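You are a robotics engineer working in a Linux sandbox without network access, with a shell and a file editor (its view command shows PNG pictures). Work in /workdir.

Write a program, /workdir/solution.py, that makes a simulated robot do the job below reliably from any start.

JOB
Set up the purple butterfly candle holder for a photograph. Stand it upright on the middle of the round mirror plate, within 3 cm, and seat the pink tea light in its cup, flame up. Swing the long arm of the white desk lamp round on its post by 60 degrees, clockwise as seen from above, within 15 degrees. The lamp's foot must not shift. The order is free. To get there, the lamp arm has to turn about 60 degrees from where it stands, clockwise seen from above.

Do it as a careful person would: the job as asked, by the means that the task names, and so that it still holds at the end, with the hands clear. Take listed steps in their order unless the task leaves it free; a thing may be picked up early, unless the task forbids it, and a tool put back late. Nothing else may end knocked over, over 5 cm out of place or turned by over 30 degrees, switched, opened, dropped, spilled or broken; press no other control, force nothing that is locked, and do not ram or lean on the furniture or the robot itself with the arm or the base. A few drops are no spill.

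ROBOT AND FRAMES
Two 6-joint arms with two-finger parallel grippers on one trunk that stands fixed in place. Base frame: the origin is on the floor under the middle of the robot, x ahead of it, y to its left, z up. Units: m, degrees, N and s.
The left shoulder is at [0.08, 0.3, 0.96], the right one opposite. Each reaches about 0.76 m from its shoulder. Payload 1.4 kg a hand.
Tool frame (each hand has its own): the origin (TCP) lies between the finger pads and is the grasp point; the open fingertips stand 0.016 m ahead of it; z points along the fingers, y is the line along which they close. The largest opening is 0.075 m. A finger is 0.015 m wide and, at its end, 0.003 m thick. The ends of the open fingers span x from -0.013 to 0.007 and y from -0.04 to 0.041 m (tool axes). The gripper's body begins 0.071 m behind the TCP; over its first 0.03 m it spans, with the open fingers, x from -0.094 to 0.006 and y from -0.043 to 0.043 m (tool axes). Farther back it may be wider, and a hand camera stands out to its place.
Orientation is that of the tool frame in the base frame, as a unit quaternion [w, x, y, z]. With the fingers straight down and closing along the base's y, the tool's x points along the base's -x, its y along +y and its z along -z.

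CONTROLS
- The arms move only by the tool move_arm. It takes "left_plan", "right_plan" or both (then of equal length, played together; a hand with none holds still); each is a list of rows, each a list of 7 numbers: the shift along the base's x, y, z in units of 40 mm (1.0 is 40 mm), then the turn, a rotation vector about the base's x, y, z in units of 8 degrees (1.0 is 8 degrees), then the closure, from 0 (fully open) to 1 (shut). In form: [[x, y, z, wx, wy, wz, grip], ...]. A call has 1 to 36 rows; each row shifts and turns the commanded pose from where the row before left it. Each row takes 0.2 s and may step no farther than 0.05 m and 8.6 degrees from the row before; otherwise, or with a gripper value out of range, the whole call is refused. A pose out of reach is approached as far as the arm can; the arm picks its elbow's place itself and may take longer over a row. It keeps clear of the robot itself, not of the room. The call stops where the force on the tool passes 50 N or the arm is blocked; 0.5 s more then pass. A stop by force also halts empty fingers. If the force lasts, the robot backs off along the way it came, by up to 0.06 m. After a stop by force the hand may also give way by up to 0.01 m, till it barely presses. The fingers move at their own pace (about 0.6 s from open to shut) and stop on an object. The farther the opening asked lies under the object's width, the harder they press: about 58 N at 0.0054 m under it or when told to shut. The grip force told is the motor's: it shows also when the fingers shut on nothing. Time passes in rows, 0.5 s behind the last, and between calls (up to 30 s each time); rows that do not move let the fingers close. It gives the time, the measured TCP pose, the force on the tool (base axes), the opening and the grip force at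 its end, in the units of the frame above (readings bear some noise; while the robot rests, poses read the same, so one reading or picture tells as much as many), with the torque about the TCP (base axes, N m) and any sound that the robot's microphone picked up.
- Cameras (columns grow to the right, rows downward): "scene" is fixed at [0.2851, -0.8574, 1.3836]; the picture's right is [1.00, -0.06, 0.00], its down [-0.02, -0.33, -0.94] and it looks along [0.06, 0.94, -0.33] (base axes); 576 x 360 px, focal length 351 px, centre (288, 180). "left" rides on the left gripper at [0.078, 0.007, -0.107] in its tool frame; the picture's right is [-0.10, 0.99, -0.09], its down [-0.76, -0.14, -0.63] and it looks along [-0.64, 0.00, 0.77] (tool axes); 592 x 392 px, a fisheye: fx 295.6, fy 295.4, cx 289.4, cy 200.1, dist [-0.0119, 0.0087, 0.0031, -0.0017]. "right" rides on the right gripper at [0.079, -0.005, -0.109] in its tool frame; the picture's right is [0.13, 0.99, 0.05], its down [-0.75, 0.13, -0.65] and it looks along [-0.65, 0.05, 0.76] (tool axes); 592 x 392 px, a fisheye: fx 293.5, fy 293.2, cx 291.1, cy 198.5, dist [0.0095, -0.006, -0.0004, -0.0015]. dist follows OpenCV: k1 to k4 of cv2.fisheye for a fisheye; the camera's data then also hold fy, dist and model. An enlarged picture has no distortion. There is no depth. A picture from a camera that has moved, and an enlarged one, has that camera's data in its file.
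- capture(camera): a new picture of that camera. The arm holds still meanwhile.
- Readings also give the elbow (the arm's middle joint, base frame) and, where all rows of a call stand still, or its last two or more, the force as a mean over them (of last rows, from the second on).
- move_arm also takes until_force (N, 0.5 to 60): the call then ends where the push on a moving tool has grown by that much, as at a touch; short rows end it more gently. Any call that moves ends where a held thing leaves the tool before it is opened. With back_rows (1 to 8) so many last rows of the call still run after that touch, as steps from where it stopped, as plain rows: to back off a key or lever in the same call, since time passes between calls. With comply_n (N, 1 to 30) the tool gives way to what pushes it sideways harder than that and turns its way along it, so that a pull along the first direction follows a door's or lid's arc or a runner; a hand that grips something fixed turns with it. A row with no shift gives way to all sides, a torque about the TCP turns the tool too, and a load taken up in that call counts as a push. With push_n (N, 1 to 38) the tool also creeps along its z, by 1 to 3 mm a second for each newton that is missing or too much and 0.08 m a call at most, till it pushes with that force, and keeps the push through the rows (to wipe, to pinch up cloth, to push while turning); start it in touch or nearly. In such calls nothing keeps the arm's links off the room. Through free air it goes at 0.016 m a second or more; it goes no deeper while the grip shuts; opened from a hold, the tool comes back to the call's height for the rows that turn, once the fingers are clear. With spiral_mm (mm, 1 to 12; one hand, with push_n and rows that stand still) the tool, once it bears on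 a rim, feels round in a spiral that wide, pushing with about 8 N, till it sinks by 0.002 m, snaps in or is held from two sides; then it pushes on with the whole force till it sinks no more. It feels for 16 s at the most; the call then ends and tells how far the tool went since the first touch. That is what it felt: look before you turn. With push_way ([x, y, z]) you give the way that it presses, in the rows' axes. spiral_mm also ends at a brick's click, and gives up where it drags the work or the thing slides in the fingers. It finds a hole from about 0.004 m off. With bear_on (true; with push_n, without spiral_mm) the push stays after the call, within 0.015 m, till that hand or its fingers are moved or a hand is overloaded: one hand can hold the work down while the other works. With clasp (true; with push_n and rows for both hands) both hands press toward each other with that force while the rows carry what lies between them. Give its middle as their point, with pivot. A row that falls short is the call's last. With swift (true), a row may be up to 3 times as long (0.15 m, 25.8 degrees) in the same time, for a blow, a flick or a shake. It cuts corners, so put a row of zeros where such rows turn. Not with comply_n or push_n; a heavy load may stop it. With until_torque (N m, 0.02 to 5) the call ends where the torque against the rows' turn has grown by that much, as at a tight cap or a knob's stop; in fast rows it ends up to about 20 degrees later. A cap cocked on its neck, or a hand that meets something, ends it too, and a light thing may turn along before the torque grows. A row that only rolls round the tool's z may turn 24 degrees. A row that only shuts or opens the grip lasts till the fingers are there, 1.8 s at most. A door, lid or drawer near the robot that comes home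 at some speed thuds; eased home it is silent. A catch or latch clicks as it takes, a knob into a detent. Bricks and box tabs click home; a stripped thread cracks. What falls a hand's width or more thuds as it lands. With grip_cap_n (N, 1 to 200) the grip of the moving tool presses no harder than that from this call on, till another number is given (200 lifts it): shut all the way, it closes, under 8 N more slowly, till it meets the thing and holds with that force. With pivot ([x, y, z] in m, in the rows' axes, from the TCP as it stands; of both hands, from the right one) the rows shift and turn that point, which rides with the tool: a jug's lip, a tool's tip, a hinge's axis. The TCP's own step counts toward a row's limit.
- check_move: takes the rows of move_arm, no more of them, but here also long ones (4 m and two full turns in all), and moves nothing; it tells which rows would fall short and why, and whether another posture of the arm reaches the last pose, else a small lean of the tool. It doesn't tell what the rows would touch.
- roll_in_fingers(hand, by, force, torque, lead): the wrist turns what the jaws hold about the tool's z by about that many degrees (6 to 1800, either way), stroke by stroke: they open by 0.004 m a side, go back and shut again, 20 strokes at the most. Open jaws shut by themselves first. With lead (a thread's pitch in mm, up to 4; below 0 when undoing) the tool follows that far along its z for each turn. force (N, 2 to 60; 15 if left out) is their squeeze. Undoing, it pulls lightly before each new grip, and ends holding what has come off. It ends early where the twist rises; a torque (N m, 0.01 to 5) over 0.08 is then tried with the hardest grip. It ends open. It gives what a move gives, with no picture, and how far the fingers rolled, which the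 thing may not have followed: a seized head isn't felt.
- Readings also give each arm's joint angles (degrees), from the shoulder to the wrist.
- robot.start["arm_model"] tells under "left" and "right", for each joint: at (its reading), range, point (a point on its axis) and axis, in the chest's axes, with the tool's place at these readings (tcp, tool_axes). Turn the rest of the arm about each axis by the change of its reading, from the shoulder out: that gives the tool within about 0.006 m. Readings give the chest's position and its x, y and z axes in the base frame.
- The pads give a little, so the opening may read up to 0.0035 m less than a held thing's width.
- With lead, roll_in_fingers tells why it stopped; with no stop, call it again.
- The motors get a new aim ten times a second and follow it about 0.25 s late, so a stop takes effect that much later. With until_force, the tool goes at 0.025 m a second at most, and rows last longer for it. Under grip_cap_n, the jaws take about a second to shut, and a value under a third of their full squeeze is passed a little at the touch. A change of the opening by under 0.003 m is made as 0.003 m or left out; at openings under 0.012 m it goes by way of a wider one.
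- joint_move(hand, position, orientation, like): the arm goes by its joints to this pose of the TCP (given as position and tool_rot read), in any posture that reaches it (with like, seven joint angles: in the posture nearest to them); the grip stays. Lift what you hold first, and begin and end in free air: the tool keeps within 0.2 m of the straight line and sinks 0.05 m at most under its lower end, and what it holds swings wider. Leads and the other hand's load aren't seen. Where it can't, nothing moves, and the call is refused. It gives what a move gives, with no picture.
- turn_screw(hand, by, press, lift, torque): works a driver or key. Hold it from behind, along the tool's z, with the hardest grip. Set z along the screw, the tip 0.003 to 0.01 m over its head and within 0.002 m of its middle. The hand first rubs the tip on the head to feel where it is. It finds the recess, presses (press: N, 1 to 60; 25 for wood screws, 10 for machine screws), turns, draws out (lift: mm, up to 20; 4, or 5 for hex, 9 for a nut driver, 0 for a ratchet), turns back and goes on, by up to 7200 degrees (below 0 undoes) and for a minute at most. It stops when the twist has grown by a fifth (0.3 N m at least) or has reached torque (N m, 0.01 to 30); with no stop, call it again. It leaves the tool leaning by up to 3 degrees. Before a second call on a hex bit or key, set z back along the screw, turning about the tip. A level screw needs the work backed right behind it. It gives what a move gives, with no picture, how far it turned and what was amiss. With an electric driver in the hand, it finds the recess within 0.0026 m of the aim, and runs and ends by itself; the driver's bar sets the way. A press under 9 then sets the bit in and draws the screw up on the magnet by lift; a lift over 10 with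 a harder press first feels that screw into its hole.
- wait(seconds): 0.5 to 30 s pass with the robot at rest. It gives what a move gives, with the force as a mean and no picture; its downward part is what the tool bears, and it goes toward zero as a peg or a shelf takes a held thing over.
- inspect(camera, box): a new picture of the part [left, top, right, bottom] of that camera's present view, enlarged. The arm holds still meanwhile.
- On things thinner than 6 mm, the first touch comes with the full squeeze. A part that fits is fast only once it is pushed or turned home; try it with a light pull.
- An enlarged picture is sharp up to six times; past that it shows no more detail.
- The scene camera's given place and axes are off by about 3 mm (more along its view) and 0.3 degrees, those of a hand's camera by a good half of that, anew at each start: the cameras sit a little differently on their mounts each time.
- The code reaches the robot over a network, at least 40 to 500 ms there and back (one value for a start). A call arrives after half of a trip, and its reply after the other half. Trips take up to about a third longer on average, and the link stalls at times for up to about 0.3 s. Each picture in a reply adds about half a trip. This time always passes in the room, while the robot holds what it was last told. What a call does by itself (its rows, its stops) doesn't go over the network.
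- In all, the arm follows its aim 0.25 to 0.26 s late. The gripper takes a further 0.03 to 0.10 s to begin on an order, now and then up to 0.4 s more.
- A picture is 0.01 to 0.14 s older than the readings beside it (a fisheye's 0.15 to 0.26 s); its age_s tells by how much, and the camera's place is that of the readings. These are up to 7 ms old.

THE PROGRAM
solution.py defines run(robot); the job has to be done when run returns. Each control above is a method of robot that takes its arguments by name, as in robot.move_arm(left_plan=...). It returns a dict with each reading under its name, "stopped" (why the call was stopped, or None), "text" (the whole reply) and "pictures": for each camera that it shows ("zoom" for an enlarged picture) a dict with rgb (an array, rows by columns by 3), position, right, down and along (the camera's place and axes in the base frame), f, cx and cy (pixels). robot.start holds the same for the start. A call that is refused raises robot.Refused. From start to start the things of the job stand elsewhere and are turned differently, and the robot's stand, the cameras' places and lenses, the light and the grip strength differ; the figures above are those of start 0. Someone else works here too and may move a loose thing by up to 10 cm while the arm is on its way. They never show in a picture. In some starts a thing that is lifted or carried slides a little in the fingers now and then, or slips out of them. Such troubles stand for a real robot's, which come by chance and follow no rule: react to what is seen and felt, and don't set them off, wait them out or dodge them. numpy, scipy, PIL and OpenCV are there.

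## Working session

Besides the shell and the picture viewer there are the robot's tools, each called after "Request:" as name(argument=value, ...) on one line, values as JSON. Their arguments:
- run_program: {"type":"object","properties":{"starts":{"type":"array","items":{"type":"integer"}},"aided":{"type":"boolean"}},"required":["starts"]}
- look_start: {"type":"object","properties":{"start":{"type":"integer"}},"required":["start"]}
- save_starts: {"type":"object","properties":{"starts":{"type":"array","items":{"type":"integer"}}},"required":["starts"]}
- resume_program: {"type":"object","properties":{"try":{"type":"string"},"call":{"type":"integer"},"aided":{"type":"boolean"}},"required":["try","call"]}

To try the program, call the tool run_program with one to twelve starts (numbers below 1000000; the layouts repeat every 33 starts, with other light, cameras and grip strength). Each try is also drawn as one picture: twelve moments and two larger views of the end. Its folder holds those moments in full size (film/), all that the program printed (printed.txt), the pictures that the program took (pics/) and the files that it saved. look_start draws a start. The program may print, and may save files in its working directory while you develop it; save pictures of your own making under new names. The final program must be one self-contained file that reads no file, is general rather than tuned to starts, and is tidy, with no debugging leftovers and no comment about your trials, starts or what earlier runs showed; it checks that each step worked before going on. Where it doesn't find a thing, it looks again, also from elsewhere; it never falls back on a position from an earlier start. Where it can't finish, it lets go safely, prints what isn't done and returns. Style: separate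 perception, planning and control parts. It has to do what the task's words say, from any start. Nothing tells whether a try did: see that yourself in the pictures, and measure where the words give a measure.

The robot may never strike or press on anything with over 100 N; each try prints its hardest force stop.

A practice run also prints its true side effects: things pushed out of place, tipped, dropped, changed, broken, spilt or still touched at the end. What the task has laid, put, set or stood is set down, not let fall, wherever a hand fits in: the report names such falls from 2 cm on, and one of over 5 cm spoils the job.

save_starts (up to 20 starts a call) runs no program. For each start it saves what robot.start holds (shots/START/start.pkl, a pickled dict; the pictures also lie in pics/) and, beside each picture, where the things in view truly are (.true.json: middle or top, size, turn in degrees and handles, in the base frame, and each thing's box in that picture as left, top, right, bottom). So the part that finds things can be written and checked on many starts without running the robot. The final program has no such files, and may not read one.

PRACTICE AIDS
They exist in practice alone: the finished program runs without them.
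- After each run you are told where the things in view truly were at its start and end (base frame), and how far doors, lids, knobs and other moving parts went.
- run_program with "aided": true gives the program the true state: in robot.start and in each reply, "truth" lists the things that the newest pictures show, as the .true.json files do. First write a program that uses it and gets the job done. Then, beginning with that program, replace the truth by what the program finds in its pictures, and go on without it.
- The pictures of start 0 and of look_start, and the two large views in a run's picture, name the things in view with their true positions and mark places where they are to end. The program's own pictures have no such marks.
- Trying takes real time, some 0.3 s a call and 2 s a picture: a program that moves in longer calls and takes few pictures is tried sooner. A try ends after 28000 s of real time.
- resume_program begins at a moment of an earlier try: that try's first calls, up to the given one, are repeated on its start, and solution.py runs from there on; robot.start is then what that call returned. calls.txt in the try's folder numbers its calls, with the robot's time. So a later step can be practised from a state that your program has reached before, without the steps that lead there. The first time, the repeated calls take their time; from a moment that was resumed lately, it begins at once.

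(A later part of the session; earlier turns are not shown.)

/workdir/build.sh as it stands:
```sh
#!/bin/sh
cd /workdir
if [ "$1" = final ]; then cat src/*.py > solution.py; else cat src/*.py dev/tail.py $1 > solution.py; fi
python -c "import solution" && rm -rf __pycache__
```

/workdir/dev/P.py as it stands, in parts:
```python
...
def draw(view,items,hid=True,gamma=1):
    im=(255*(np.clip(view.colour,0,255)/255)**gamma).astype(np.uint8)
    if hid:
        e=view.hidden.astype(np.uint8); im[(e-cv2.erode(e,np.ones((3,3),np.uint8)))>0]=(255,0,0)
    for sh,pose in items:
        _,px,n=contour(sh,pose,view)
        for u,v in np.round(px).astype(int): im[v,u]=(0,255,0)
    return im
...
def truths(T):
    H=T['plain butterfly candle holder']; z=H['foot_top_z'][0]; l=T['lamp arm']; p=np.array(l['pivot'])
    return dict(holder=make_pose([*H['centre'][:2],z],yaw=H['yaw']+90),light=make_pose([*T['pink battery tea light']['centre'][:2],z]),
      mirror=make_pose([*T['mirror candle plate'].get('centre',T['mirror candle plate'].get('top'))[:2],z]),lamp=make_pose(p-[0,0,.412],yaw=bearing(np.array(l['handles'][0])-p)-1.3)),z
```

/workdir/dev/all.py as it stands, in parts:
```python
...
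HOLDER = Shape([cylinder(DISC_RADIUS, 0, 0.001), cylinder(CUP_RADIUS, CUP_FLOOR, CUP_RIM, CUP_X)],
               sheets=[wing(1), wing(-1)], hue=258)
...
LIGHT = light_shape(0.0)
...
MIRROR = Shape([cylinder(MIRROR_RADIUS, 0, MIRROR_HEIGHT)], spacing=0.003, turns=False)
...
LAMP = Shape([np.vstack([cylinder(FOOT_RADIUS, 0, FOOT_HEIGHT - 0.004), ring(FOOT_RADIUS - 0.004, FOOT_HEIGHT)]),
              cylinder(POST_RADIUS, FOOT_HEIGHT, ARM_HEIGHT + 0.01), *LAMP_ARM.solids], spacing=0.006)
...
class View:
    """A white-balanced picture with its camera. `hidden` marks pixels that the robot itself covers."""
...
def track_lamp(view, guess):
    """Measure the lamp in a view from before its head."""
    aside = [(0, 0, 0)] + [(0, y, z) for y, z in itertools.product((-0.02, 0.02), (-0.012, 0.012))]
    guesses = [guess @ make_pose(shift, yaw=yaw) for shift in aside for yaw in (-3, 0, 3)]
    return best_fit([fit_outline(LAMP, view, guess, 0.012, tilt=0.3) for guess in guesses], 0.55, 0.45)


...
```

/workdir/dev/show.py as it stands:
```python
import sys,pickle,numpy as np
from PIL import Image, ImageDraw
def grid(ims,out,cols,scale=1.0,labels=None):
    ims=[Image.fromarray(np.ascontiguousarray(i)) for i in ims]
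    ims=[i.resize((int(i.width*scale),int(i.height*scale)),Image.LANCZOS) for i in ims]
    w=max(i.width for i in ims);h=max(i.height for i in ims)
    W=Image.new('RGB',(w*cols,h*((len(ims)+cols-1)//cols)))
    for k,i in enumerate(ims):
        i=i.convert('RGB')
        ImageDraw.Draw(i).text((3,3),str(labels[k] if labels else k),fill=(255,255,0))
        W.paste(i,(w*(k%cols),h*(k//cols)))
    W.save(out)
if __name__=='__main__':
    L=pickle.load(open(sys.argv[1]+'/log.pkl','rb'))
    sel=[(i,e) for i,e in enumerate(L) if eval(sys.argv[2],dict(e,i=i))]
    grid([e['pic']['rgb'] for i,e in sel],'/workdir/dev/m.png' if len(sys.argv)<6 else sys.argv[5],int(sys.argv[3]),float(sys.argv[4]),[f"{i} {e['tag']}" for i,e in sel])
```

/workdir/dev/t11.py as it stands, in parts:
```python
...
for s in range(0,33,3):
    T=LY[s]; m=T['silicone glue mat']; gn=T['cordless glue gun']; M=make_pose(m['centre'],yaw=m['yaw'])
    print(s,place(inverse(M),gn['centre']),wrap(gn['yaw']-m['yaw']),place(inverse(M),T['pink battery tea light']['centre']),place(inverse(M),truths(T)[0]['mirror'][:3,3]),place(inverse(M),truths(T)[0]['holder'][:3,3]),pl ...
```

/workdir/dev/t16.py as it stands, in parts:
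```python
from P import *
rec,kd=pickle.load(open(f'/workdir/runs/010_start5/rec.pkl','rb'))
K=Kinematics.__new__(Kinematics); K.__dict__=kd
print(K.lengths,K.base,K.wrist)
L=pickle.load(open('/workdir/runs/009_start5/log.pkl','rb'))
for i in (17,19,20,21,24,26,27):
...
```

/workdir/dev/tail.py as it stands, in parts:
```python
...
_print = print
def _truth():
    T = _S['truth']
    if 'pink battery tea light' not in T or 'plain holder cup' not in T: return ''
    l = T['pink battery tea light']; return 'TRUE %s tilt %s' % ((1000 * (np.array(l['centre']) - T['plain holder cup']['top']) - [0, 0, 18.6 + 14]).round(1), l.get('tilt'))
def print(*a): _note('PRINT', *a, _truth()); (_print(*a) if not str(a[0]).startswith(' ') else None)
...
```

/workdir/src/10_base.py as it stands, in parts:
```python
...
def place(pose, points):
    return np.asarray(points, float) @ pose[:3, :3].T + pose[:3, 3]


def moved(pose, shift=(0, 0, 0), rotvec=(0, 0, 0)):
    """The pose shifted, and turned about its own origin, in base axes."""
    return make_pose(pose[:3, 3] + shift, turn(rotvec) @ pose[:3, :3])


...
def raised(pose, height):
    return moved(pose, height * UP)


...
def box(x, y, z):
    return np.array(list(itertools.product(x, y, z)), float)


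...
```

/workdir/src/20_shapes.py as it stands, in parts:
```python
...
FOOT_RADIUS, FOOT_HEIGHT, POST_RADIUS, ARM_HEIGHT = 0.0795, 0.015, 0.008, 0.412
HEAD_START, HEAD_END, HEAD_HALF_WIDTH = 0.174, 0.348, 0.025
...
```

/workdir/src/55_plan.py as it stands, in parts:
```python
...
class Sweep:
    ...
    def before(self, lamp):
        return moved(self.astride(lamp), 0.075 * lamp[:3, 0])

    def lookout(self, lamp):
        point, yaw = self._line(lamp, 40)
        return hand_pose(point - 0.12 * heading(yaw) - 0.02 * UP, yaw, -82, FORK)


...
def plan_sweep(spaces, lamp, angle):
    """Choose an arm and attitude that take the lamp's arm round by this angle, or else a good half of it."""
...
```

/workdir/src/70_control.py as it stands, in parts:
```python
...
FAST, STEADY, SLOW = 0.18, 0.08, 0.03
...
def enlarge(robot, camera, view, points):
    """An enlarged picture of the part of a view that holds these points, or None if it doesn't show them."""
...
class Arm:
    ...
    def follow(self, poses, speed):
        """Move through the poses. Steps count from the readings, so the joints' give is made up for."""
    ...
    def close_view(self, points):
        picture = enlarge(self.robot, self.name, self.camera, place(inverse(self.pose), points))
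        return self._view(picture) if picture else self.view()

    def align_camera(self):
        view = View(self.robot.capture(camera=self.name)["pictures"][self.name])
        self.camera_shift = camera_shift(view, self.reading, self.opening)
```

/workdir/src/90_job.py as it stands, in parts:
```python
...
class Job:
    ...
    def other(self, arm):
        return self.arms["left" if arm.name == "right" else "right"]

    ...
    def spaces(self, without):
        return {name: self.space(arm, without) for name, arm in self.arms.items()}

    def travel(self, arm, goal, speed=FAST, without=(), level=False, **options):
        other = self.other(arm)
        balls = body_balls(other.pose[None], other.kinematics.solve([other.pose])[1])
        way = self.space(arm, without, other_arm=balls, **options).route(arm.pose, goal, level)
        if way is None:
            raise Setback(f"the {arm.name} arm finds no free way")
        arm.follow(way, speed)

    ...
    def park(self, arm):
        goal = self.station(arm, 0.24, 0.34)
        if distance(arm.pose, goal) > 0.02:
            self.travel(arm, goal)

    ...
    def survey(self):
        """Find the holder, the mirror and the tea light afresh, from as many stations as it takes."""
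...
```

```bash
cd /workdir && cat > dev/tr.py <<'EOF'
"""compact trace: python dev/tr.py run [from_clock] [to_clock]  (with true changes of the things)"""
import sys,re,pickle,numpy as np
run='/workdir/runs/'+sys.argv[1]; a=float(sys.argv[2]) if len(sys.argv)>2 else 0; b=float(sys.argv[3]) if len(sys.argv)>3 else 1e9
L=pickle.load(open(run+'/log.pkl','rb')); last={}
N={'plain butterfly candle holder':'H','pink battery tea light':'L','mirror candle plate':'M','cordless glue gun':'G'}
for l in open(run+'/trace.txt'):
    try: t=float(l[:5])
    except: continue
    l=re.sub(r'(stand_holder|seat_light|swing_lamp|__enter__|__exit__|close_view|measure)>','',l.rstrip()); l=l.replace('>follow','').replace('>enlarge','')
    l=re.sub(r'\s+',' ',l).replace('[ ','[').replace(' ]',']'); l=re.sub(r"\{'camera': '(.)[a-z]*'[^}]*\}",r'\1',l)
    m=re.search(r'pic (\d+)',l)
    if m:
        for n,k in N.items():
            T=L[int(m.group(1))]['truth'].get(n)
            if not T: continue
            c=np.array(T.get('centre',T.get('top')))*1000
            if k not in last or np.abs(c-last[k]).max()>2.5: l+=' TRUE %s %s y%s t%s'%(k,c.astype(int),T['yaw']+90*(k=='H'),T.get('tilt')); last[k]=c
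        if 'TRUE' not in l: continue
    l=re.sub(r' F \[([^\]]*)\]',lambda m:(' F[%s]'%m.group(1) if np.linalg.norm(eval(m.group(1)))>9 else ''),l); l=re.sub(r' w (\S+) \S+',lambda m:' w%.0f'%(1000*float(m.group(1))),l)
    if a<=t<=b: print(l[:230])
EOF
python dev/tr.py 014_start1 60
```

```text
 62 #33 l hover>park>travel 17 [238. 342.3 1000.3] w75
 65 #34 r hover>travel 15 [360.1 -111.6 909.9] w75
 67 #35 r holding>set_opening 3 [360.2 -110.8 910.] w63
 67 find_holder 10 0.3s [375.5 -99.4 767.1] yaw 9.2 tilt 1.2 sup 0.89 len 0.52
 67 track_holder 11 0.0s [375.7 -99.2 766.8] yaw 9.2 tilt 1.2 sup 0.90 len 0.53
 70 #38 r holding 8 [379.5 -96.4 811.8] w63
 70 track_holder 12 0.0s [382. -96.4 767.9] yaw 9.1 tilt 1.0 sup 0.85 len 0.51
 71 #40 r holding 5 [383.5 -95.7 798.2] w63
 72 #41 r holding>trim>nudge 3 [380.8 -97.4 789.6] w63
 74 #42 r holding>set_opening 3 [380. -97.4 788.6] w43
 76 #43 r holding>settle 3 [377.3 -99. 806.5] w43
 77 #44 r holding>settle>trim>nudge 4 [381.8 -96.3 821.3] w43
 77 #45 pic 13 r holding>check_hold TRUE H [376 -93 850] y13.0 t1
 77 track_holder 13 0.0s [383.1 -95.1 800.3] yaw 9.9 tilt 1.8 sup 0.76 len 0.48
 80 #46 r carry>travel 13 [326.2 21.3 821.5] w43
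 80 #47 pic 14 r check_hold TRUE H [317  31 851] y-27.0 t1
 80 track_holder 14 0.0s [328. 30.7 801.1] yaw -29.8 tilt 0.9 sup 0.71 len 0.44
 82 #48 r follow 3 [326.7 25.5 806.] w43
 83 #49 r trim>nudge 4 [323.3 24.5 791.6] w43
 84 #50 r trim>nudge 2 [321. 25. 791.5] w43
 85 #51 r trim>nudge 2 [319.5 25.1 791.5] w43
 86 #52 r trim>nudge 2 [320.7 23.9 791.7] w43
 87 #53 r trim>nudge 2 [321.1 24. 791.7] w43
 88 #54 r holding>set_opening 3 [322.8 26. 791.2] w57
 91 #55 r holding 11 [314.3 27.6 895.9] w57
 91 #56 pic 15 r review>locate>view TRUE H [309  29 821] y-28.0 t0
 91 find_holder 15 0.3s [317.8 29.1 770.3] yaw -31.1 tilt 0.4 sup 0.88 len 0.53
 91 track_holder 16 0.1s [318.1 29.3 770.3] yaw -31.1 tilt 0.5 sup 0.89 len 0.54
 91 find_mirror 17 0.6s [344.8 29. 765.4] yaw 0.0 tilt 2.2 sup 1.00 len 0.26
 91 track_light 18 0.1s None
 95 #60 l survey>travel 9 [248.3 177.9 995.9] w75
 98 #61 r survey>travel 12 [244.3 -167.2 1007.3] w57
 98 find_holder 19 0.3s [300.4 31.2 763.9] yaw -29.3 tilt 1.8 sup 0.82 len 0.49
 98 find_mirror 19 0.6s [328.9 32.3 766.5] yaw 0.0 tilt 2.1 sup 0.78 len 0.31
 98 find_light 19 0.1s [374.2 254.2 764.6] yaw 0.0 tilt 2.4 sup 0.75 len 0.18
 98 find_holder 20 0.3s [328.2 20.7 769.5] yaw -33.1 tilt 0.7 sup 0.79 len 0.44
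 98 find_mirror 20 0.5s None
 98 find_light 20 0.1s [411.6 250.3 758.8] yaw 0.0 tilt 1.5 sup 0.69 len 0.18
 98 find_mat [520. 200. 766.2] yaw 90.0 tilt 0.0
 98 spot_lamp 21 0.3s [878. 32. 766.2] yaw 153.0 tilt 0.0
 98 measure_lamp 22 0.6s [871.3 44.7 770.] yaw 151.1 tilt 0.1 sup 0.89 len 1.78
 98 plan_transfer Transfer(arm='left', pick=Reach(yaw=(-29.11069070473169), lean=12, hover_lean=0, cost=(0.0)), put=Reach(yaw=-30, lean=12, hover_lean=0, cost=(0.36)), cost=(1.2038448404716844))
 104 #66 r hover>park>travel 9 [230.9 -337.7 1000.2] w57
 106 #67 l hover>travel 9 [299.5 39.8 918.2] w75
 108 #68 l holding>set_opening 3 [299.3 39.4 917.7] w62
 108 find_holder 23 0.3s [310.3 28.1 772.5] yaw -28.9 tilt 0.6 sup 0.83 len 0.49
 108 track_holder 24 0.0s [310.6 27.9 772.3] yaw -28.6 tilt 0.5 sup 0.85 len 0.50
 111 #71 l holding 8 [316.9 25.1 816.5] w62
 111 track_holder 25 0.0s [314. 25.8 771.8] yaw -28.2 tilt 0.6 sup 0.76 len 0.46
 113 #73 l holding 6 [319.2 26.9 799.8] w62
 114 #74 l holding>trim>nudge 3 [318.7 28. 794.2] w62
 116 #75 l holding>set_opening 3 [317.7 28.4 792.8] w43
 117 #76 l holding>settle 3 [314.4 32.9 810.8] w43
 119 #77 l holding>settle>trim>nudge 4 [318.9 27.9 824.6] w43
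 119 #78 pic 26 l holding>check_hold TRUE H [310  28 852] y-28.0 t2
 119 track_holder 26 0.0s [314.9 24.8 802.9] yaw -28.4 tilt 1.9 sup 0.76 len 0.47
 120 #79 l carry>travel 5 [331.7 33.8 825.] w43
 120 #80 pic 27 l check_hold TRUE H [322  34 852] y-28.0 t0
 120 track_holder 27 0.0s [328.9 30.2 802.5] yaw -28.6 tilt 0.2 sup 0.77 len 0.47
 122 #81 l follow 3 [334.6 31.3 809.1] w43
 123 #82 l trim>nudge 4 [334.1 34.3 794.3] w43
 124 #83 l trim>nudge 2 [330.3 37.9 792.3] w43
 125 #84 l trim>nudge 2 [331.1 37.1 792.4] w43
 126 #85 l trim>nudge 2 [330.8 36.9 792.4] w43
 127 #86 l trim>nudge 2 [332. 35.8 792.3] w43
 128 #87 l holding>set_opening 3 [335.3 33.2 790.7] w57
 131 #88 l holding 11 [323.8 41.7 912.6] w57
 131 #89 pic 28 l review>locate>view TRUE H [323  37 821] y-28.0 t0
 131 find_holder 28 0.3s [328.1 32.9 771.2] yaw -28.8 tilt 0.2 sup 0.79 len 0.45
 131 track_holder 29 0.0s [328.6 32.8 770.6] yaw -29.0 tilt 0.1 sup 0.81 len 0.47
 131 find_mirror 30 0.6s [339.9 26.1 767.1] yaw 0.0 tilt 1.7 sup 0.95 len 0.34
 131 track_light 31 0.1s None
 131 plan_transfer Transfer(arm='left', pick=Reach(yaw=-120, lean=12, hover_lean=0, cost=(1.9037831418737232)), put=Reach(yaw=(-28.9731953286621), lean=12, hover_lean=0, cost=(0.0)), cost=(2.688505582008048))
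 136 #93 l hover>travel 15 [375.9 273.9 921.4] w57
 138 #94 l holding>set_opening 3 [375.9 274. 921.4] w57
 138 find_light 32 0.1s [380.3 252.3 759.] yaw -0.0 tilt 1.2 sup 0.77 len 0.20
 138 track_light 33 0.1s [381. 253.9 764.] yaw 0.0 tilt 0.4 sup 0.95 len 0.24
 140 #97 l holding 9 [376.2 258.9 814.2] w57
 140 track_light 34 0.1s [382.3 250.5 763.5] yaw -0.1 tilt 0.5 sup 0.91 len 0.23
 142 #99 l holding 6 [374.4 255.5 792.7] w57
 144 #100 l holding>trim>nudge 2 [376.8 255.3 787.4] w57
 145 #101 l holding>set_opening 3 [376.5 255.8 787.5] w37
 147 #102 l holding>settle 3 [371.6 257.7 811.8] w37
 148 #103 l holding>settle>trim>nudge 3 [376.2 256.1 817.3] w37
 148 #104 pic 35 l holding>check_hold TRUE L [372 256 812] y102.0 t2
 148 track_light 35 0.1s [381. 250.8 791.5] yaw -0.3 tilt 1.9 sup 0.86 len 0.16
 156 #105 l carry>travel 36 [344.1 -11. 816.9] w37
 157 #106 l carry>travel 4 [362.1 16.5 816.9] w37
 157 #107 pic 36 l check_hold TRUE H [269 -69 818] y214.0 t0 TRUE L [360  13 808] y-167.0 t1 TRUE G [504 133 830] y58.0 t0
 157 track_light 36 0.1s [367. 9.6 790.3] yaw 90.0 tilt 0.7 sup 0.87 len 0.16
 157 find_holder 37 0.3s [274.1 -71.7 766.4] yaw -145.7 tilt 0.2 sup 0.78 len 0.49
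 157 track_holder 38 0.0s [274.4 -71.7 766.6] yaw -145.5 tilt 0.2 sup 0.81 len 0.50
 163 #110 l holding>carry>travel 22 [377.1 255.9 819.4] w37
 164 #111 l holding>settle 3 [379.9 254.8 793.] w37
 166 #112 l holding>settle>trim>nudge 3 [377. 256.1 787.4] w37
 167 #113 l holding>set_opening 3 [376.7 256.2 787.] w52
 170 #114 l holding 11 [380.3 271.8 909.1] w52
 170 PRINT Setback: the holder has been moved. TRUE [108. 330. -17.6] tilt 0
 174 #115 l survey>travel 20 [247.4 177.1 1001.1] w52
 177 #116 r survey>travel 9 [235.3 -169.6 998.3] w57
 177 #117 pic 39 l survey>view TRUE L [371 256 783] y101.0 t0
 177 find_holder 39 0.3s [271. -70.7 763.7] yaw -148.0 tilt 0.9 sup 0.88 len 0.50
 177 find_mirror 39 0.5s [338.6 28.2 763.3] yaw 0.0 tilt 0.3 sup 1.00 len 0.40
 177 find_light 39 0.1s [381.2 252.3 762.4] yaw 0.0 tilt 1.4 sup 0.72 len 0.16
 177 find_holder 40 0.3s [282.5 -74.5 765.2] yaw -149.3 tilt 0.4 sup 0.91 len 0.71
 177 find_mirror 40 0.5s None
 177 find_light 40 0.1s [410.4 252.5 756.3] yaw -0.0 tilt 1.3 sup 0.73 len 0.18
 177 find_mat [530. 200. 766.1] yaw 84.0 tilt 0.0
 177 spot_lamp 41 0.2s [878. 32. 766.1] yaw 153.0 tilt 0.0
 177 measure_lamp 42 0.5s [871.3 44.7 770.] yaw 151.1 tilt 0.1 sup 0.90 len 1.79
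 177 plan_transfer Transfer(arm='left', pick=Reach(yaw=105, lean=12, hover_lean=0, cost=(1.1321619956902438)), put=Reach(yaw=(-119.26997253092296), lean=12, hover_lean=0, cost=(1.897360703821536)), cost=(3.8655233078612206))
 182 #121 r hover>park>travel 9 [234.5 -333.4 999.4] w57
 186 #122 l hover>travel 18 [374.6 237.3 922.1] w52
 188 #123 l holding>set_opening 3 [374.3 237.5 920.8] w58
 188 find_light 43 0.1s [379.7 255.5 760.1] yaw 0.0 tilt 0.8 sup 0.81 len 0.21
 188 track_light 44 0.1s [378.9 254.6 763.2] yaw 0.0 tilt 0.8 sup 0.92 len 0.24
 191 #126 l holding 10 [371.4 256.2 804.2] w58
 191 #127 pic 45 l holding>locate TRUE L [356 329 783] y86.0 t0
 191 track_light 45 0.1s None
 192 #128 l holding>set_opening 3 [371.2 255.9 804.4] w53
 195 #129 l holding 11 [374.7 242.9 927.2] w53
 195 PRINT Setback: the light isn't where it was. TRUE [93. 403. -17.6] tilt 0
 199 #130 l survey>travel 18 [246.6 178.5 1003.] w53
 201 #131 r survey>travel 9 [238.2 -170.4 999.9] w57
 201 find_holder 46 0.3s [272.2 -72.1 763.8] yaw -148.1 tilt 1.0 sup 0.85 len 0.48
 201 find_mirror 46 0.5s [339.3 27.3 763.6] yaw -0.0 tilt 0.3 sup 0.95 len 0.38
 201 find_light 46 0.1s [369.4 327.4 759.7] yaw 0.0 tilt 1.0 sup 0.77 len 0.20
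 201 find_holder 47 0.3s [282.9 -73.6 765.2] yaw -149.2 tilt 0.4 sup 0.92 len 0.70
 201 find_mirror 47 0.5s None
 201 find_light 47 0.1s [399.7 331.1 755.] yaw -0.0 tilt 1.0 sup 0.71 len 0.18
 201 find_mat [530. 200. 765.7] yaw 84.0 tilt 0.0
 201 spot_lamp 48 0.2s [878. 32. 765.7] yaw 153.0 tilt 0.0
 201 measure_lamp 49 0.5s [871.2 44.8 770.] yaw 151.1 tilt 0.1 sup 0.90 len 1.79
 201 plan_transfer Transfer(arm='left', pick=Reach(yaw=75, lean=5, hover_lean=0, cost=(0.5289114150183113)), put=Reach(yaw=(-134.09246042170716), lean=5, hover_lean=0, cost=(1.4205352230585921)), cost=(3.1121195572656766))
 207 #136 r hover>park>travel 9 [235.9 -333.5 1001.8] w57
 210 #137 l hover>travel 13 [347.5 308. 920.2] w53
 211 #138 l holding>set_opening 3 [348.5 308. 919.5] w58
 211 find_light 50 0.1s [364.7 331.1 758.5] yaw 0.0 tilt 1.7 sup 0.81 len 0.21
 211 track_light 51 0.1s [364. 329.9 763.] yaw -0.0 tilt 1.1 sup 0.83 len 0.21
 214 #141 l holding 10 [358.5 329.9 810.2] w58
 214 track_light 52 0.1s [364.7 329.6 762.1] yaw 0.0 tilt 0.5 sup 0.89 len 0.24
 216 #143 l holding 6 [354.1 329.5 789.6] w58
 217 #144 l holding>trim>nudge 2 [353.4 328.5 783.8] w58
 220 #145 l holding>set_opening 3 [353.2 328.7 783.7] w36
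 221 #146 l holding>settle 3 [347.3 327.3 805.7] w36
 222 #147 l holding>settle>trim>nudge 3 [354.6 329.1 815.3] w36
 222 #148 pic 53 l holding>check_hold TRUE L [357 330 814] y86.0 t2
 222 track_light 53 0.1s [364.6 330. 791.9] yaw 0.0 tilt 2.2 sup 0.96 len 0.17
 224 #149 l holding>carry>travel 5 [357. 329.5 816.3] w36
 225 #150 l holding>settle 4 [356.5 330.4 790.7] w36
 226 #151 l holding>settle>trim>nudge 3 [353.8 328.5 783.4] w36
 228 #152 l holding>set_opening 3 [353.2 328.4 782.4] w52
 231 #153 l holding 11 [347.1 314. 906.8] w52
 231 PRINT Setback: the left arm finds no free way. TRUE [92. 404. -17.6] tilt 0
 234 #154 l park>travel 13 [233.3 342.3 1004.8] w52
 234 PRINT Not done: {'light'} TRUE [92. 404. -17.6] tilt 0
```

View /workdir/runs/014_start1/film.png

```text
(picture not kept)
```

```bash
cd /workdir && python dev/tr.py 014_start6 0 150 | grep -v "nudge\|set_opening" | cut -c1-170; python - <<'EOF'
import pickle
LY=pickle.load(open('/workdir/dev/layouts.pkl','rb'))
for k in ('cordless glue gun','hot glue stick','silicone glue mat'): print(LY[1][k])
print(sorted({k for T in (LY.values() if isinstance(LY,dict) else LY) for k in T}))
EOF
```

```text
 2 #1 l follow 4 [392.5 298.8 984.3] w75
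 2 #2 pic 0 l align_camera TRUE H [ 305 -256  806] y3.0 t0 TRUE L [381 256 771] y-144.0 t0 TRUE M [339  21 755] y-26.0 tNone TRUE G [608 194 818] y23.0 t0
 2 camera_shift 0 0.1s [0. 0. 0.001]
 3 #3 r follow 4 [396.7 -303.6 979.5] w75
 3 camera_shift 1 0.0s [0.003 -0. 0.]
 6 #5 l survey>travel 10 [253.7 169.6 1005.4] w75
 9 #6 r survey>travel 10 [253.4 -169.1 1004.5] w75
 9 find_holder 2 0.3s [293.7 -253.9 747.3] yaw 3.4 tilt 4.1 sup 0.73 len 0.54
 9 find_mirror 2 0.7s [337.8 26.7 747.3] yaw -0.0 tilt 1.4 sup 0.95 len 0.38
 9 find_light 2 0.1s [380.8 264.5 741.3] yaw -0.0 tilt 1.4 sup 0.79 len 0.21
 9 find_holder 3 0.3s [316.3 -241.1 750.7] yaw 7.9 tilt 1.5 sup 0.83 len 0.41
 9 find_mirror 3 0.5s [316.2 32.1 753.3] yaw 0.0 tilt 1.1 sup 0.98 len 0.39
 9 find_light 3 0.1s [338.9 288.6 742.3] yaw 0.0 tilt 1.8 sup 0.71 len 0.18
 9 find_mat [590. 230. 748.1] yaw 108.0 tilt 0.0
 9 spot_lamp 4 0.3s [902. 80. 748.1] yaw -138.0 tilt 0.0
 9 measure_lamp 5 0.8s [895.2 90.6 749.9] yaw -141.0 tilt 0.1 sup 0.83 len 1.69
 9 plan_sweep Sweep(arm='right', base=array([0.06, -0.3 , 0.96]), lean=-90, skew=0, angle=(-37.31815443665067))
 15 #11 l park>travel 9 [236. 337.3 1000.7] w75
 20 #13 r face_lamp>travel 16 [533.7 -170.4 1134.6] w75
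 20 track_lamp 6 0.9s [926.7 111.8 769.9] yaw -140.0 tilt 0.3 sup 0.66 len 0.73
 24 #15 r travel 9 [619.5 -142.1 1166.4] w75
 25 #16 r settle 2 [620.1 -141.2 1169.] w75
 26 #17 r follow 6 [678.2 -103.4 1182.8] F[-10.0, -4.0, -2.2] w75
 31 #18 r follow 17 [609.3 102.1 1161.7] w75
 33 #19 r follow 8 [533.4 82.7 1159.1] w75
 35 #20 r face_lamp>travel 5 [489.5 45.8 1154.] w75
 35 track_lamp 7 0.6s [928.6 86.2 766.5] yaw 178.4 tilt 0.3 sup 0.56 len 0.57
 35 plan_sweep Sweep(arm='left', base=array([0.06, 0.3 , 0.96]), lean=-90, skew=0, angle=(-20.60044237340807))
 41 #22 r park>travel 25 [242. -342. 1003.9] w75
 47 #24 l face_lamp>travel 19 [484.5 116.7 1132.6] w75
 47 track_lamp 8 0.6s [920.9 87.8 741.4] yaw 179.1 tilt 0.6 sup 0.84 len 0.84
 49 #26 l travel 5 [532.6 91.9 1124.7] w75
 50 #27 l settle 2 [533.5 90.4 1132.5] w75
 52 #28 l follow 6 [605.8 87.4 1134.] w75
 56 #29 l follow 16 [628.7 201.2 1127.4] w75
 58 #30 l follow 7 [558. 218. 1130.9] w75
 60 #31 l face_lamp>travel 5 [506.2 224.7 1115.] w75
 60 track_lamp 9 0.5s [921.9 84.6 743.8] yaw 161.3 tilt 0.4 sup 0.72 len 0.77
 60 plan_transfer Transfer(arm='right', pick=Reach(yaw=(8.00188883929964), lean=12, hover_lean=0, cost=(0.0)), put=Reach(yaw=0, lean=12, hover_lean=0, cost=(0.0)), cost=(
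 64 #33 l hover>park>travel 16 [236.6 333.8 997.4] w75
 67 #34 r hover>travel 8 [301.3 -249.3 900.] w75
 69 find_holder 10 0.3s [304.7 -254.8 751.3] yaw 8.8 tilt 0.8 sup 0.86 len 0.48
 69 track_holder 11 0.0s [304.6 -254.6 751.8] yaw 8.7 tilt 0.9 sup 0.92 len 0.52
 72 #38 r holding 8 [314.4 -251.3 798.5] w62
 72 track_holder 12 0.0s [301.1 -258.7 750.5] yaw 8.5 tilt 1.6 sup 0.71 len 0.41
 74 #40 r holding 6 [317.3 -256.3 777.5] w62
 78 #43 r holding>settle 3 [307.1 -257.3 795.9] w43
 80 #45 pic 13 r holding>check_hold TRUE H [ 306 -257  836] y2.0 t2
 80 track_holder 13 0.0s [299.4 -260.3 781.1] yaw 6.5 tilt 1.9 sup 0.81 len 0.48
 86 #46 r carry>travel 29 [352.5 30.2 811.5] w43
 86 #47 pic 14 r check_hold TRUE H [349  26 841] y-5.0 t2
 86 track_holder 14 0.0s [342.9 26.6 787.2] yaw -0.8 tilt 1.2 sup 0.74 len 0.44
 88 #48 r follow 3 [350. 32.3 786.9] w43
 94 #51 r holding 11 [326.4 31.6 899.6] w57
 94 #52 pic 15 r review>locate>view TRUE H [344  27 809] y-6.0 t0
 94 find_holder 15 0.3s [339.8 32.2 756.7] yaw -1.4 tilt 0.9 sup 0.79 len 0.46
 94 track_holder 16 0.1s [340.1 32.4 756.4] yaw -1.4 tilt 0.9 sup 0.84 len 0.49
 94 find_mirror 17 0.6s [336.2 24.6 749.1] yaw 0.0 tilt 1.2 sup 0.83 len 0.30
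 94 track_light 18 0.1s None
 94 plan_transfer Transfer(arm='left', pick=Reach(yaw=-75, lean=12, hover_lean=0, cost=(0.39246225546476043)), put=Reach(yaw=(-1.4295148869914456), lean=12, hover_lean=0,
 100 #56 r hover>park>travel 20 [241.9 -338.4 1002.2] w57
 104 #57 l hover>travel 13 [363.3 282.3 893.3] w75
 105 find_light 19 0.1s [381.2 258.5 746.8] yaw -0.0 tilt 3.2 sup 0.74 len 0.20
 105 track_light 20 0.1s [380.8 260.3 751.7] yaw -0.0 tilt 1.9 sup 0.99 len 0.27
 108 #61 l holding 8 [378.1 258.9 795.5] w58
 108 track_light 21 0.2s [386.4 260.6 754.9] yaw 0.1 tilt 0.9 sup 0.97 len 0.25
 110 #63 l holding 5 [379.3 259.9 778.8] w58
 115 #66 l holding>settle 3 [372.2 263.2 796.8] w37
 116 #68 pic 22 l holding>check_hold TRUE L [380 256 801] y-144.0 t2
 116 track_light 22 0.1s [386.1 260.7 784.4] yaw 0.2 tilt 2.7 sup 0.87 len 0.17
 122 #69 l carry>travel 25 [380. 35.1 813.6] w37
 122 #70 pic 23 l check_hold TRUE L [381  29 806] y-71.0 t2
 122 track_light 23 0.1s [388.3 32. 793.3] yaw 73.3 tilt 1.0 sup 0.76 len 0.14
 122 find_holder 24 0.3s [350.4 28.7 763.2] yaw -3.5 tilt 1.5 sup 0.80 len 0.45
 122 track_holder 25 0.0s [350.5 29. 763.2] yaw -3.5 tilt 0.9 sup 0.70 len 0.34
 125 #73 l follow 4 [350.5 33.7 811.9] w37
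 125 #74 pic 26 l locate TRUE L [351  27 803] y-70.0 t1
 125 track_holder 26 0.1s [352.4 28.9 758.3] yaw -5.0 tilt 0.7 sup 0.75 len 0.46
 125 track_light 27 0.1s [360.8 28.4 785.6] yaw 73.9 tilt 1.9 sup 0.67 len 0.12
 125 PRINT off [-1.5 1.2 9.6] free 6.8 sup 0.67 len 0.28 TRUE [-1. 1. 11.4] tilt 1
 127 #78 pic 29 l insert>check_hold TRUE L [352  26 798] y-70.0 t1
 127 track_light 29 0.1s [365.6 26.5 776.2] yaw 73.7 tilt 0.3 sup 0.62 len 0.12
 127 PRINT off [3.2 -0.7 -0.] free 10.9 sup 0.66 len 0.28 TRUE [0. 0. 6.4] tilt 1
 129 #81 pic 31 l insert>check_hold TRUE L [348  28 797] y-70.0 t1
 129 track_light 31 0.1s None
 130 #82 l holding>carry>settle 2 [345.8 35.6 810.9] w37
 138 #84 l holding>carry>travel 30 [373. 257.6 819.6] w37
 140 #85 l holding>settle 4 [375.5 260.8 778.7] w37
 144 #87 l holding 11 [367.1 276.9 899.8] w52
 144 PRINT Setback: the light has slipped. TRUE [22. 228. -20.6] tilt 0
 147 #88 l survey>travel 13 [238.1 173.8 1001.6] w52
 150 #89 r survey>travel 9 [247.4 -168.7 1005.1] w57
 150 #90 pic 32 l survey>view TRUE L [374 254 771] y-146.0 t0
 150 find_holder 32 0.3s [357.7 29.2 756.7] yaw -5.2 tilt 0.3 sup 0.70 len 0.37
 150 find_mirror 32 0.5s [352.6 22.1 750.7] yaw 0.0 tilt 0.5 sup 0.80 len 0.32
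 150 find_light 32 0.1s [393. 259.4 738.] yaw 0.0 tilt 2.1 sup 0.83 len 0.22
 150 find_holder 33 0.3s [329.1 33. 753.1] yaw -0.8 tilt 0.7 sup 0.59 len 0.31
 150 find_mirror 33 0.6s None
 150 find_light 33 0.1s [343.3 271.1 740.7] yaw 0.0 tilt 0.8 sup 0.63 len 0.16
 150 find_mat [590. 230. 752.5] yaw 108.0 tilt 0.0
 150 spot_lamp 34 0.3s [926. 98. 752.5] yaw 162.0 tilt 0.0
 150 measure_lamp 35 0.5s [921.7 95.1 749.9] yaw 162.7 tilt 0.1 sup 0.90 len 1.81
 150 plan_transfer Transfer(arm='left', pick=Reach(yaw=-75, lean=12, hover_lean=0, cost=(0.390625)), put=Reach(yaw=(-5.110512828173108), lean=12, hover_lean=0, cost=(0.0)
{'name': 'cordless glue gun', 'centre': [0.526, 0.169, 0.83], 'size': [0.152, 0.046, 0.128], 'yaw': 5.0, 'tilt': 0, 'foot_top_z': [0.766, 0.893], 'box': [511, 228, 604, 355]}
{'name': 'hot glue stick', 'centre': [0.457, -0.019, 0.77], 'size': [0.1, 0.007, 0.007], 'yaw': -73.0, 'tilt': 0, 'foot_top_z': [0.766, 0.773], 'box': [469, 214, 531, 225]}
{'name': 'silicone glue mat', 'centre': [0.52, 0.205, 0.765], 'size': [0.24, 0.19, 0.001], 'yaw': -93.0, 'tilt': 0, 'foot_top_z': [0.764, 0.766], 'box': [476, 209, 605, 315]}
['cordless glue gun', 'glue gun charger', 'glue gun charger cord', 'glue gun charger plug', 'glue gun switch', 'glue gun trigger', 'glue stick tray', 'hot glue stick', 'jewelled butterfly candle holder', 'lamp arm', 'mirror candle plate', 'pink battery tea light', 'plain butterfly candle holder', 'plain holder cup', 'silicone glue mat']
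```

```bash
cd /workdir && cat > dev/lampt.py <<'EOF'
import pickle,sys,numpy as np
for run in sys.argv[1:]:
    L=pickle.load(open(f'/workdir/runs/{run}/log.pkl','rb')); last=None; print(run)
    for i,e in enumerate(L):
        T=e['truth'].get('lamp arm')
        if not T: continue
        s=(T['pivot'],T['handles'][0],T['now'])
        est=[(c['name'],np.round(c['result'][:3,3]*1000),round(np.degrees(np.arctan2(c['result'][1,0],c['result'][0,0]))%360,1)) for c in e['calls'] if c['name'] in('track_lamp','measure_lamp') and c['result'] is not None]
        if s!=last or (est and i<14):
            d=np.array(s[1])-s[0]; b=np.degrees(np.arctan2(d[1],d[0]))%360; print('  ',i,s,'bearing %.1f foot %.1f'%(b-1.3,b-s[2]),*[' '.join(map(str,x)) for x in est]); last=s
EOF
python dev/lampt.py 009_start5 014_start0 014_start1 014_start4 014_start6; grep -h "swing_lamp>follow" runs/014_start*/trace.txt | cut -c1-100
```

```text
009_start5
   0 ([0.91, 0.049, 1.177], [0.696, -0.107, 1.184], 50.0) bearing 214.8 foot 166.1
   5 ([0.91, 0.049, 1.177], [0.696, -0.107, 1.184], 50.0) bearing 214.8 foot 166.1 measure_lamp [910.  58. 758.] 215.7
   6 ([0.91, 0.049, 1.177], [0.696, -0.107, 1.184], 50.0) bearing 214.8 foot 166.1 track_lamp [924.  50. 774.] 216.9
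   7 ([0.913, 0.048, 1.177], [0.649, 0.072, 1.184], 10.6) bearing 173.5 foot 164.2 track_lamp [993.  57. 787.] 176.7
   8 ([0.913, 0.048, 1.177], [0.649, 0.072, 1.184], 10.6) bearing 173.5 foot 164.2 track_lamp [955.  41. 769.] 175.0
   9 ([0.913, 0.05, 1.177], [0.679, 0.174, 1.184], -11.2) bearing 150.8 foot 163.3 track_lamp [947.  33. 767.] 152.2
014_start0
   0 ([0.872, 0.153, 1.17], [0.669, -0.015, 1.177], 50.0) bearing 218.3 foot 169.6
   5 ([0.872, 0.153, 1.17], [0.669, -0.015, 1.177], 50.0) bearing 218.3 foot 169.6 measure_lamp [890. 173. 759.] 218.5
   6 ([0.872, 0.153, 1.17], [0.669, -0.015, 1.177], 50.0) bearing 218.3 foot 169.6 track_lamp [903. 181. 747.] 220.1
   7 ([0.871, 0.154, 1.17], [0.611, 0.108, 1.177], 21.4) bearing 188.7 foot 168.6 track_lamp [931. 175. 753.] 190.7
   8 ([0.871, 0.154, 1.17], [0.611, 0.108, 1.177], 21.4) bearing 188.7 foot 168.6 track_lamp [916. 155. 765.] 191.1
   9 ([0.907, 0.154, 1.17], [0.66, 0.248, 1.177], -0.4) bearing 157.9 foot 159.6 track_lamp [921. 158. 756.] 160.1
014_start1
   0 ([0.87, 0.052, 1.176], [0.657, -0.106, 1.183], 50.0) bearing 215.3 foot 166.6
   5 ([0.87, 0.052, 1.176], [0.657, -0.106, 1.183], 50.0) bearing 215.3 foot 166.6 measure_lamp [872.  43. 769.] 216.4
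   6 ([0.87, 0.052, 1.176], [0.657, -0.106, 1.183], 50.0) bearing 215.3 foot 166.6 track_lamp [895.  57. 763.] 216.8
   7 ([0.87, 0.052, 1.176], [0.605, 0.049, 1.183], 13.9) bearing 179.3 foot 166.7 track_lamp [938.  56. 769.] 181.1
   8 ([0.87, 0.052, 1.176], [0.605, 0.049, 1.183], 13.9) bearing 179.3 foot 166.7 track_lamp [918.  50. 759.] 180.7
   9 ([0.869, 0.053, 1.176], [0.634, 0.174, 1.183], -13.5) bearing 151.5 foot 166.3 track_lamp [937.  25. 762.] 153.5
014_start4
   0 ([0.92, -0.049, 1.18], [0.69, -0.179, 1.187], 50.0) bearing 208.2 foot 159.5
   5 ([0.92, -0.049, 1.18], [0.69, -0.179, 1.187], 50.0) bearing 208.2 foot 159.5 measure_lamp [926. -51. 768.] 208.8
   6 ([0.92, -0.049, 1.18], [0.69, -0.179, 1.187], 50.0) bearing 208.2 foot 159.5 track_lamp [953. -37. 778.] 208.7
   7 ([0.932, -0.041, 1.18], [0.67, -0.006, 1.187], 18.7) bearing 171.1 foot 153.7 track_lamp [951. -42. 782.] 171.4
   8 ([0.932, -0.041, 1.18], [0.67, -0.006, 1.187], 18.7) bearing 171.1 foot 153.7 track_lamp [950. -49. 759.] 171.6
   9 ([0.932, -0.041, 1.18], [0.703, 0.09, 1.187], -3.5) bearing 148.9 foot 153.7 track_lamp [948. -47. 762.] 150.1
014_start6
   0 ([0.892, 0.084, 1.164], [0.689, -0.085, 1.171], 50.0) bearing 218.5 foot 169.8
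   5 ([0.892, 0.084, 1.164], [0.689, -0.085, 1.171], 50.0) bearing 218.5 foot 169.8 measure_lamp [895.  91. 750.] 219.0
   6 ([0.892, 0.084, 1.164], [0.689, -0.085, 1.171], 50.0) bearing 218.5 foot 169.8 track_lamp [927. 112. 770.] 220.0
   7 ([0.918, 0.089, 1.164], [0.654, 0.09, 1.171], 21.2) bearing 178.5 foot 158.6 track_lamp [929.  86. 766.] 178.4
   8 ([0.918, 0.089, 1.164], [0.654, 0.09, 1.171], 21.2) bearing 178.5 foot 158.6 track_lamp [921.  88. 741.] 179.1
   9 ([0.918, 0.088, 1.164], [0.667, 0.171, 1.171], 3.4) bearing 160.4 foot 158.3 track_lamp [922.  85. 744.] 161.3
   28 #17 r swing_lamp>follow 6 [ 660.1  -34.9 1173.7] F [-9.3, -3.7, -2.3] w 0.0749 0.1 
   32 #18 r swing_lamp>follow 17 [ 585.1  122.1 1167.1] F [-8.3, -6.0, -1.1] w 0.0749 0.1 
   34 #19 r swing_lamp>follow 8 [ 532.    80.  1137.9] F [4.3, 3.8, 1.0] w 0.0749 0.1 
   55 #28 l swing_lamp>follow 6 [ 597.2   88.  1166.3] F [-10.8, 3.7, -4.1] w 0.0749 0.1 
   60 #29 l swing_lamp>follow 17 [ 627.6  275.3 1153.1] F [-5.0, -0.2, -1.6] w 0.0749 0.1 
   62 #30 l swing_lamp>follow 8 [ 553.4  289.  1161.3] F [4.2, 0.3, 1.9] w 0.0749 0.1 
   25 #17 r swing_lamp>follow 6 [ 637.7 -136.2 1150.9] F [-5.5, -0.8, -1.7] w 0.075 0.0 
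   29 #18 r swing_lamp>follow 16 [ 582.6   58.9 1154.5] F [-3.6, -5.4, -2.0] w 0.075 0.0 
   31 #19 r swing_lamp>follow 7 [ 510.    53.2 1139. ] F [3.3, 4.5, 1.0] w 0.075 0.1 
   49 #28 l swing_lamp>follow 6 [ 589.3   37.3 1163.4] F [-8.2, 2.2, -2.5] w 0.075 0.2 
   53 #29 l swing_lamp>follow 17 [ 637.1  193.4 1163.3] F [-6.4, 1.1, 0.7] w 0.075 0.1 
   56 #30 l swing_lamp>follow 8 [ 567.5  197.6 1137.6] F [3.1, -1.6, 2.2] w 0.075 0.2 
   25 #17 r swing_lamp>follow 6 [ 670.7 -197.7 1191. ] F [-8.1, -1.4, -3.0] w 0.0749 0.0 
   29 #18 r swing_lamp>follow 17 [ 633.1    8.7 1180.6] F [-0.7, -0.6, -0.2] w 0.0749 0.0 
   31 #19 r swing_lamp>follow 7 [ 561.1    9.5 1169. ] F [9.0, 6.8, 3.1] w 0.0749 0.0 
   50 #28 l swing_lamp>follow 6 [ 635.    -7.4 1154.8] F [-7.4, 4.7, -2.4] w 0.0749 0.0 
   54 #29 l swing_lamp>follow 16 [ 686.4  123.6 1147.7] F [-6.5, 0.6, -1.6] w 0.0749 0.0 
   56 #30 l swing_lamp>follow 7 [ 623.   153.8 1135.5] F [1.9, -1.3, 1.0] w 0.0749 0.1 
   26 #17 r swing_lamp>follow 6 [ 678.2 -103.4 1182.8] F [-10.0, -4.0, -2.2] w 0.075 0.1 
   31 #18 r swing_lamp>follow 17 [ 609.3  102.1 1161.7] F [-1.0, -0.5, -0.1] w 0.075 0.2 
   33 #19 r swing_lamp>follow 8 [ 533.4   82.7 1159.1] F [4.3, 4.8, 1.9] w 0.075 0.0 
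   52 #28 l swing_lamp>follow 6 [ 605.8   87.4 1134. ] F [-3.9, 2.1, -2.0] w 0.075 0.1 
   56 #29 l swing_lamp>follow 16 [ 628.7  201.2 1127.4] F [-5.0, -0.6, -2.9] w 0.075 0.1 
   58 #30 l swing_lamp>follow 7 [ 558.   218.  1130.9] F [4.6, -0.8, 2.9] w 0.075 0.1 
```

```bash
cd /workdir && cat > dev/x_ins.py <<'EOF'

def run(robot):
    r = robot.capture(camera='right'); ims = [r['pictures']['right']['rgb']]
    _print([(t['pivot'], t['now']) for t in r['truth'] if t['name'] == 'lamp arm'])
    v = View(robot.capture(camera='scene')['pictures']['scene'])
    ims.append(enlarge(robot, 'scene', v, np.array(robot.start['right_position']) + box((-.1, .1), (-.1, .1), (-.05, .05)))['rgb'])
    cv2.imwrite('a.png', np.vstack([cv2.resize(i, (592, 592 * i.shape[0] // i.shape[1])) for i in ims])[..., ::-1])
EOF
./build.sh dev/x_ins.py
cat > dev/fits.py <<'EOF'
"""draw the logged fits: python dev/fits.py cols scale run:i,j run:k ..."""
from P import *
SH=dict(holder=HOLDER,light=LIGHT,mirror=MIRROR,lamp=LAMP)
def logview(e,c=None):
    v=View(e['pic']); c=c or (e['calls'][0] if e['calls'] else None)
    if c: v.pose=c['pose']; v.hidden=np.unpackbits(c['hidden'])[:v.hidden.size].reshape(v.hidden.shape)>0
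    return v
if __name__=='__main__':
    ims=[];lab=[]
    for a in sys.argv[3:]:
        run,idx=a.split(':'); L=pickle.load(open(f'/workdir/runs/{run}/log.pkl','rb'))
        for i in map(int,idx.split(',')):
            e=L[i]; v=logview(e)
            ims.append(draw(v,[(SH[c['name'].split('_')[-1]],c['result']) for c in e['calls'] if np.shape(c['result'])==(4,4) and c['name'].split('_')[-1] in SH])); lab.append(f'{run} {i}')
    grid(ims,'/workdir/dev/m.png',int(sys.argv[1]),float(sys.argv[2]),lab)
EOF
cd dev && python fits.py 2 1 014_start6:6,7 014_start0:8 014_start4:6
```

```text
(no output)
```

Request:
resume_program(try="014_start6", call=17, aided=true)

```text
start 6: the program ran to its end; ended at 27 s after 3 calls; force stops 0; side effects: lamp arm is still touched; picture: runs/015_start6/film.png
truly, at the start (base frame, m): plain butterfly candle holder middle [0.305, -0.256, 0.806], turned -87.0 degrees; mirror candle plate top [0.339, 0.021, 0.755], turned -26.0 degrees; pink battery tea light middle [0.381, 0.256, 0.771], turned -144.0 degrees; plain holder cup top [0.313, -0.256, 0.756], turned -79.0 degrees; lamp arm middle [0.72, -0.059, 1.164], turned to 50.0 degrees (shut -60.0, open 60.0); hot glue stick middle [0.456, 0.385, 0.756], turned 126.0 degrees; hot glue stick middle [0.549, 0.361, 0.757], turned 172.0 degrees; glue gun trigger middle [0.591, 0.187, 0.83], slid to -0.0 (shut 0.0, open 0.008); cordless glue gun middle [0.608, 0.194, 0.818], turned 23.0 degrees; silicone glue mat middle [0.59, 0.226, 0.753], turned -74.0 degrees; hot glue stick middle [0.464, -0.045, 0.758], turned -89.0 degrees; hot glue stick middle [0.476, -0.047, 0.758], turned -89.0 degrees; hot glue stick middle [0.489, -0.049, 0.758], turned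 -89.0 degrees; glue stick tray middle [0.477, -0.045, 0.762], turned -89.0 degrees; mirror candle plate middle [0.339, 0.021, 0.754], turned -26.0 degrees; jewelled butterfly candle holder middle [0.531, 0.569, 0.771], turned 152.0 degrees
truly, at the end (base frame, m): plain butterfly candle holder middle [0.305, -0.256, 0.806], turned -87.0 degrees; mirror candle plate top [0.339, 0.021, 0.755], turned -26.0 degrees; pink battery tea light middle [0.381, 0.256, 0.771], turned -144.0 degrees; plain holder cup top [0.313, -0.256, 0.756], turned -79.0 degrees; lamp arm middle [0.729, -0.057, 1.17], turned to 50.0 degrees (shut -60.0, open 60.0); hot glue stick middle [0.456, 0.385, 0.756], turned 126.0 degrees; hot glue stick middle [0.555, 0.171, 0.865], turned 23.0 degrees; hot glue stick middle [0.549, 0.361, 0.757], turned 172.0 degrees; glue gun charger plug middle [0.75, -0.18, 0.764], turned -85.0 degrees; glue gun charger cord middle [0.674, -0.133, 0.761]; mirror candle plate middle [0.339, 0.021, 0.754], turned -26.0 degrees; glue gun trigger middle [0.591, 0.187, 0.83], slid to -0.0 (shut 0.0, open 0.008); cordless glue gun middle [0.608, 0.194, 0.818], turned 23.0 degrees; three-stone rhinestone strip middle [0.452, 0.619, 0.754], turned -139.0 degrees; glue gun charger middle [0.609, -0.003, 0.763], turned -79.0 degrees; jewelled butterfly candle holder middle [0.531, 0.569, 0.771], turned 152.0 degrees
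truly, parts that move: lamp arm turns from -60 (shut) to 60 (open) degrees: 50 at the start, 50 to 50 on the way, 50 at the end; glue gun trigger slides from 0 (shut) to 8 (open) mm: -0 at the start, -0 to -0 on the way, -0 at the end
[([0.899, 0.088, 1.166], 50.0)]
```

View /workdir/dev/m.png

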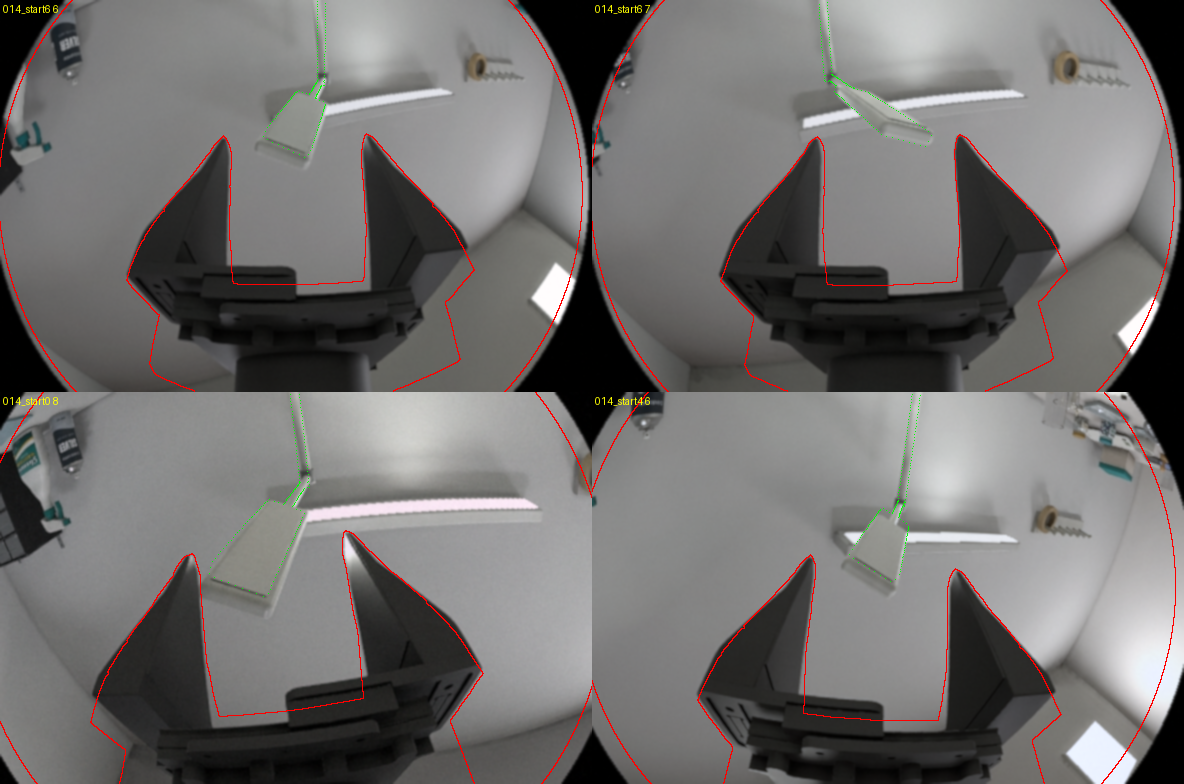

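View /workdir/runs/015_start6/a.png

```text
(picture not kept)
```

```bash
cd /workdir && cat > dev/x_lamp.py <<'EOF'

def _run(robot):
    job = Job(robot)
    for arm in job.arms.values():
        arm.follow([raised(arm.pose, 0.1)], FAST); arm.align_camera()
    job.survey()
    lamp = job.things['lamp']
    for name in ('right', 'left'):
        sweep = plan_sweep({name: job.spaces(['lamp'])[name]}, lamp, -10)
        if sweep is None: continue
        arm = job.arms[name]; job.park(job.other(arm))
        for pose in (sweep.lookout(lamp), moved(sweep.before(lamp), 0.015 * lamp[:3, 0])):
            job.travel(arm, pose)
            for view in (arm.view(), arm.close_view(place(lamp, box((0, HEAD_END + 0.02), (-0.05, 0.05), (ARM_HEIGHT - 0.05, ARM_HEIGHT + 0.03))))):
                track_lamp(view, lamp)
EOF
./build.sh dev/x_lamp.py
```

```text
(no output)
```

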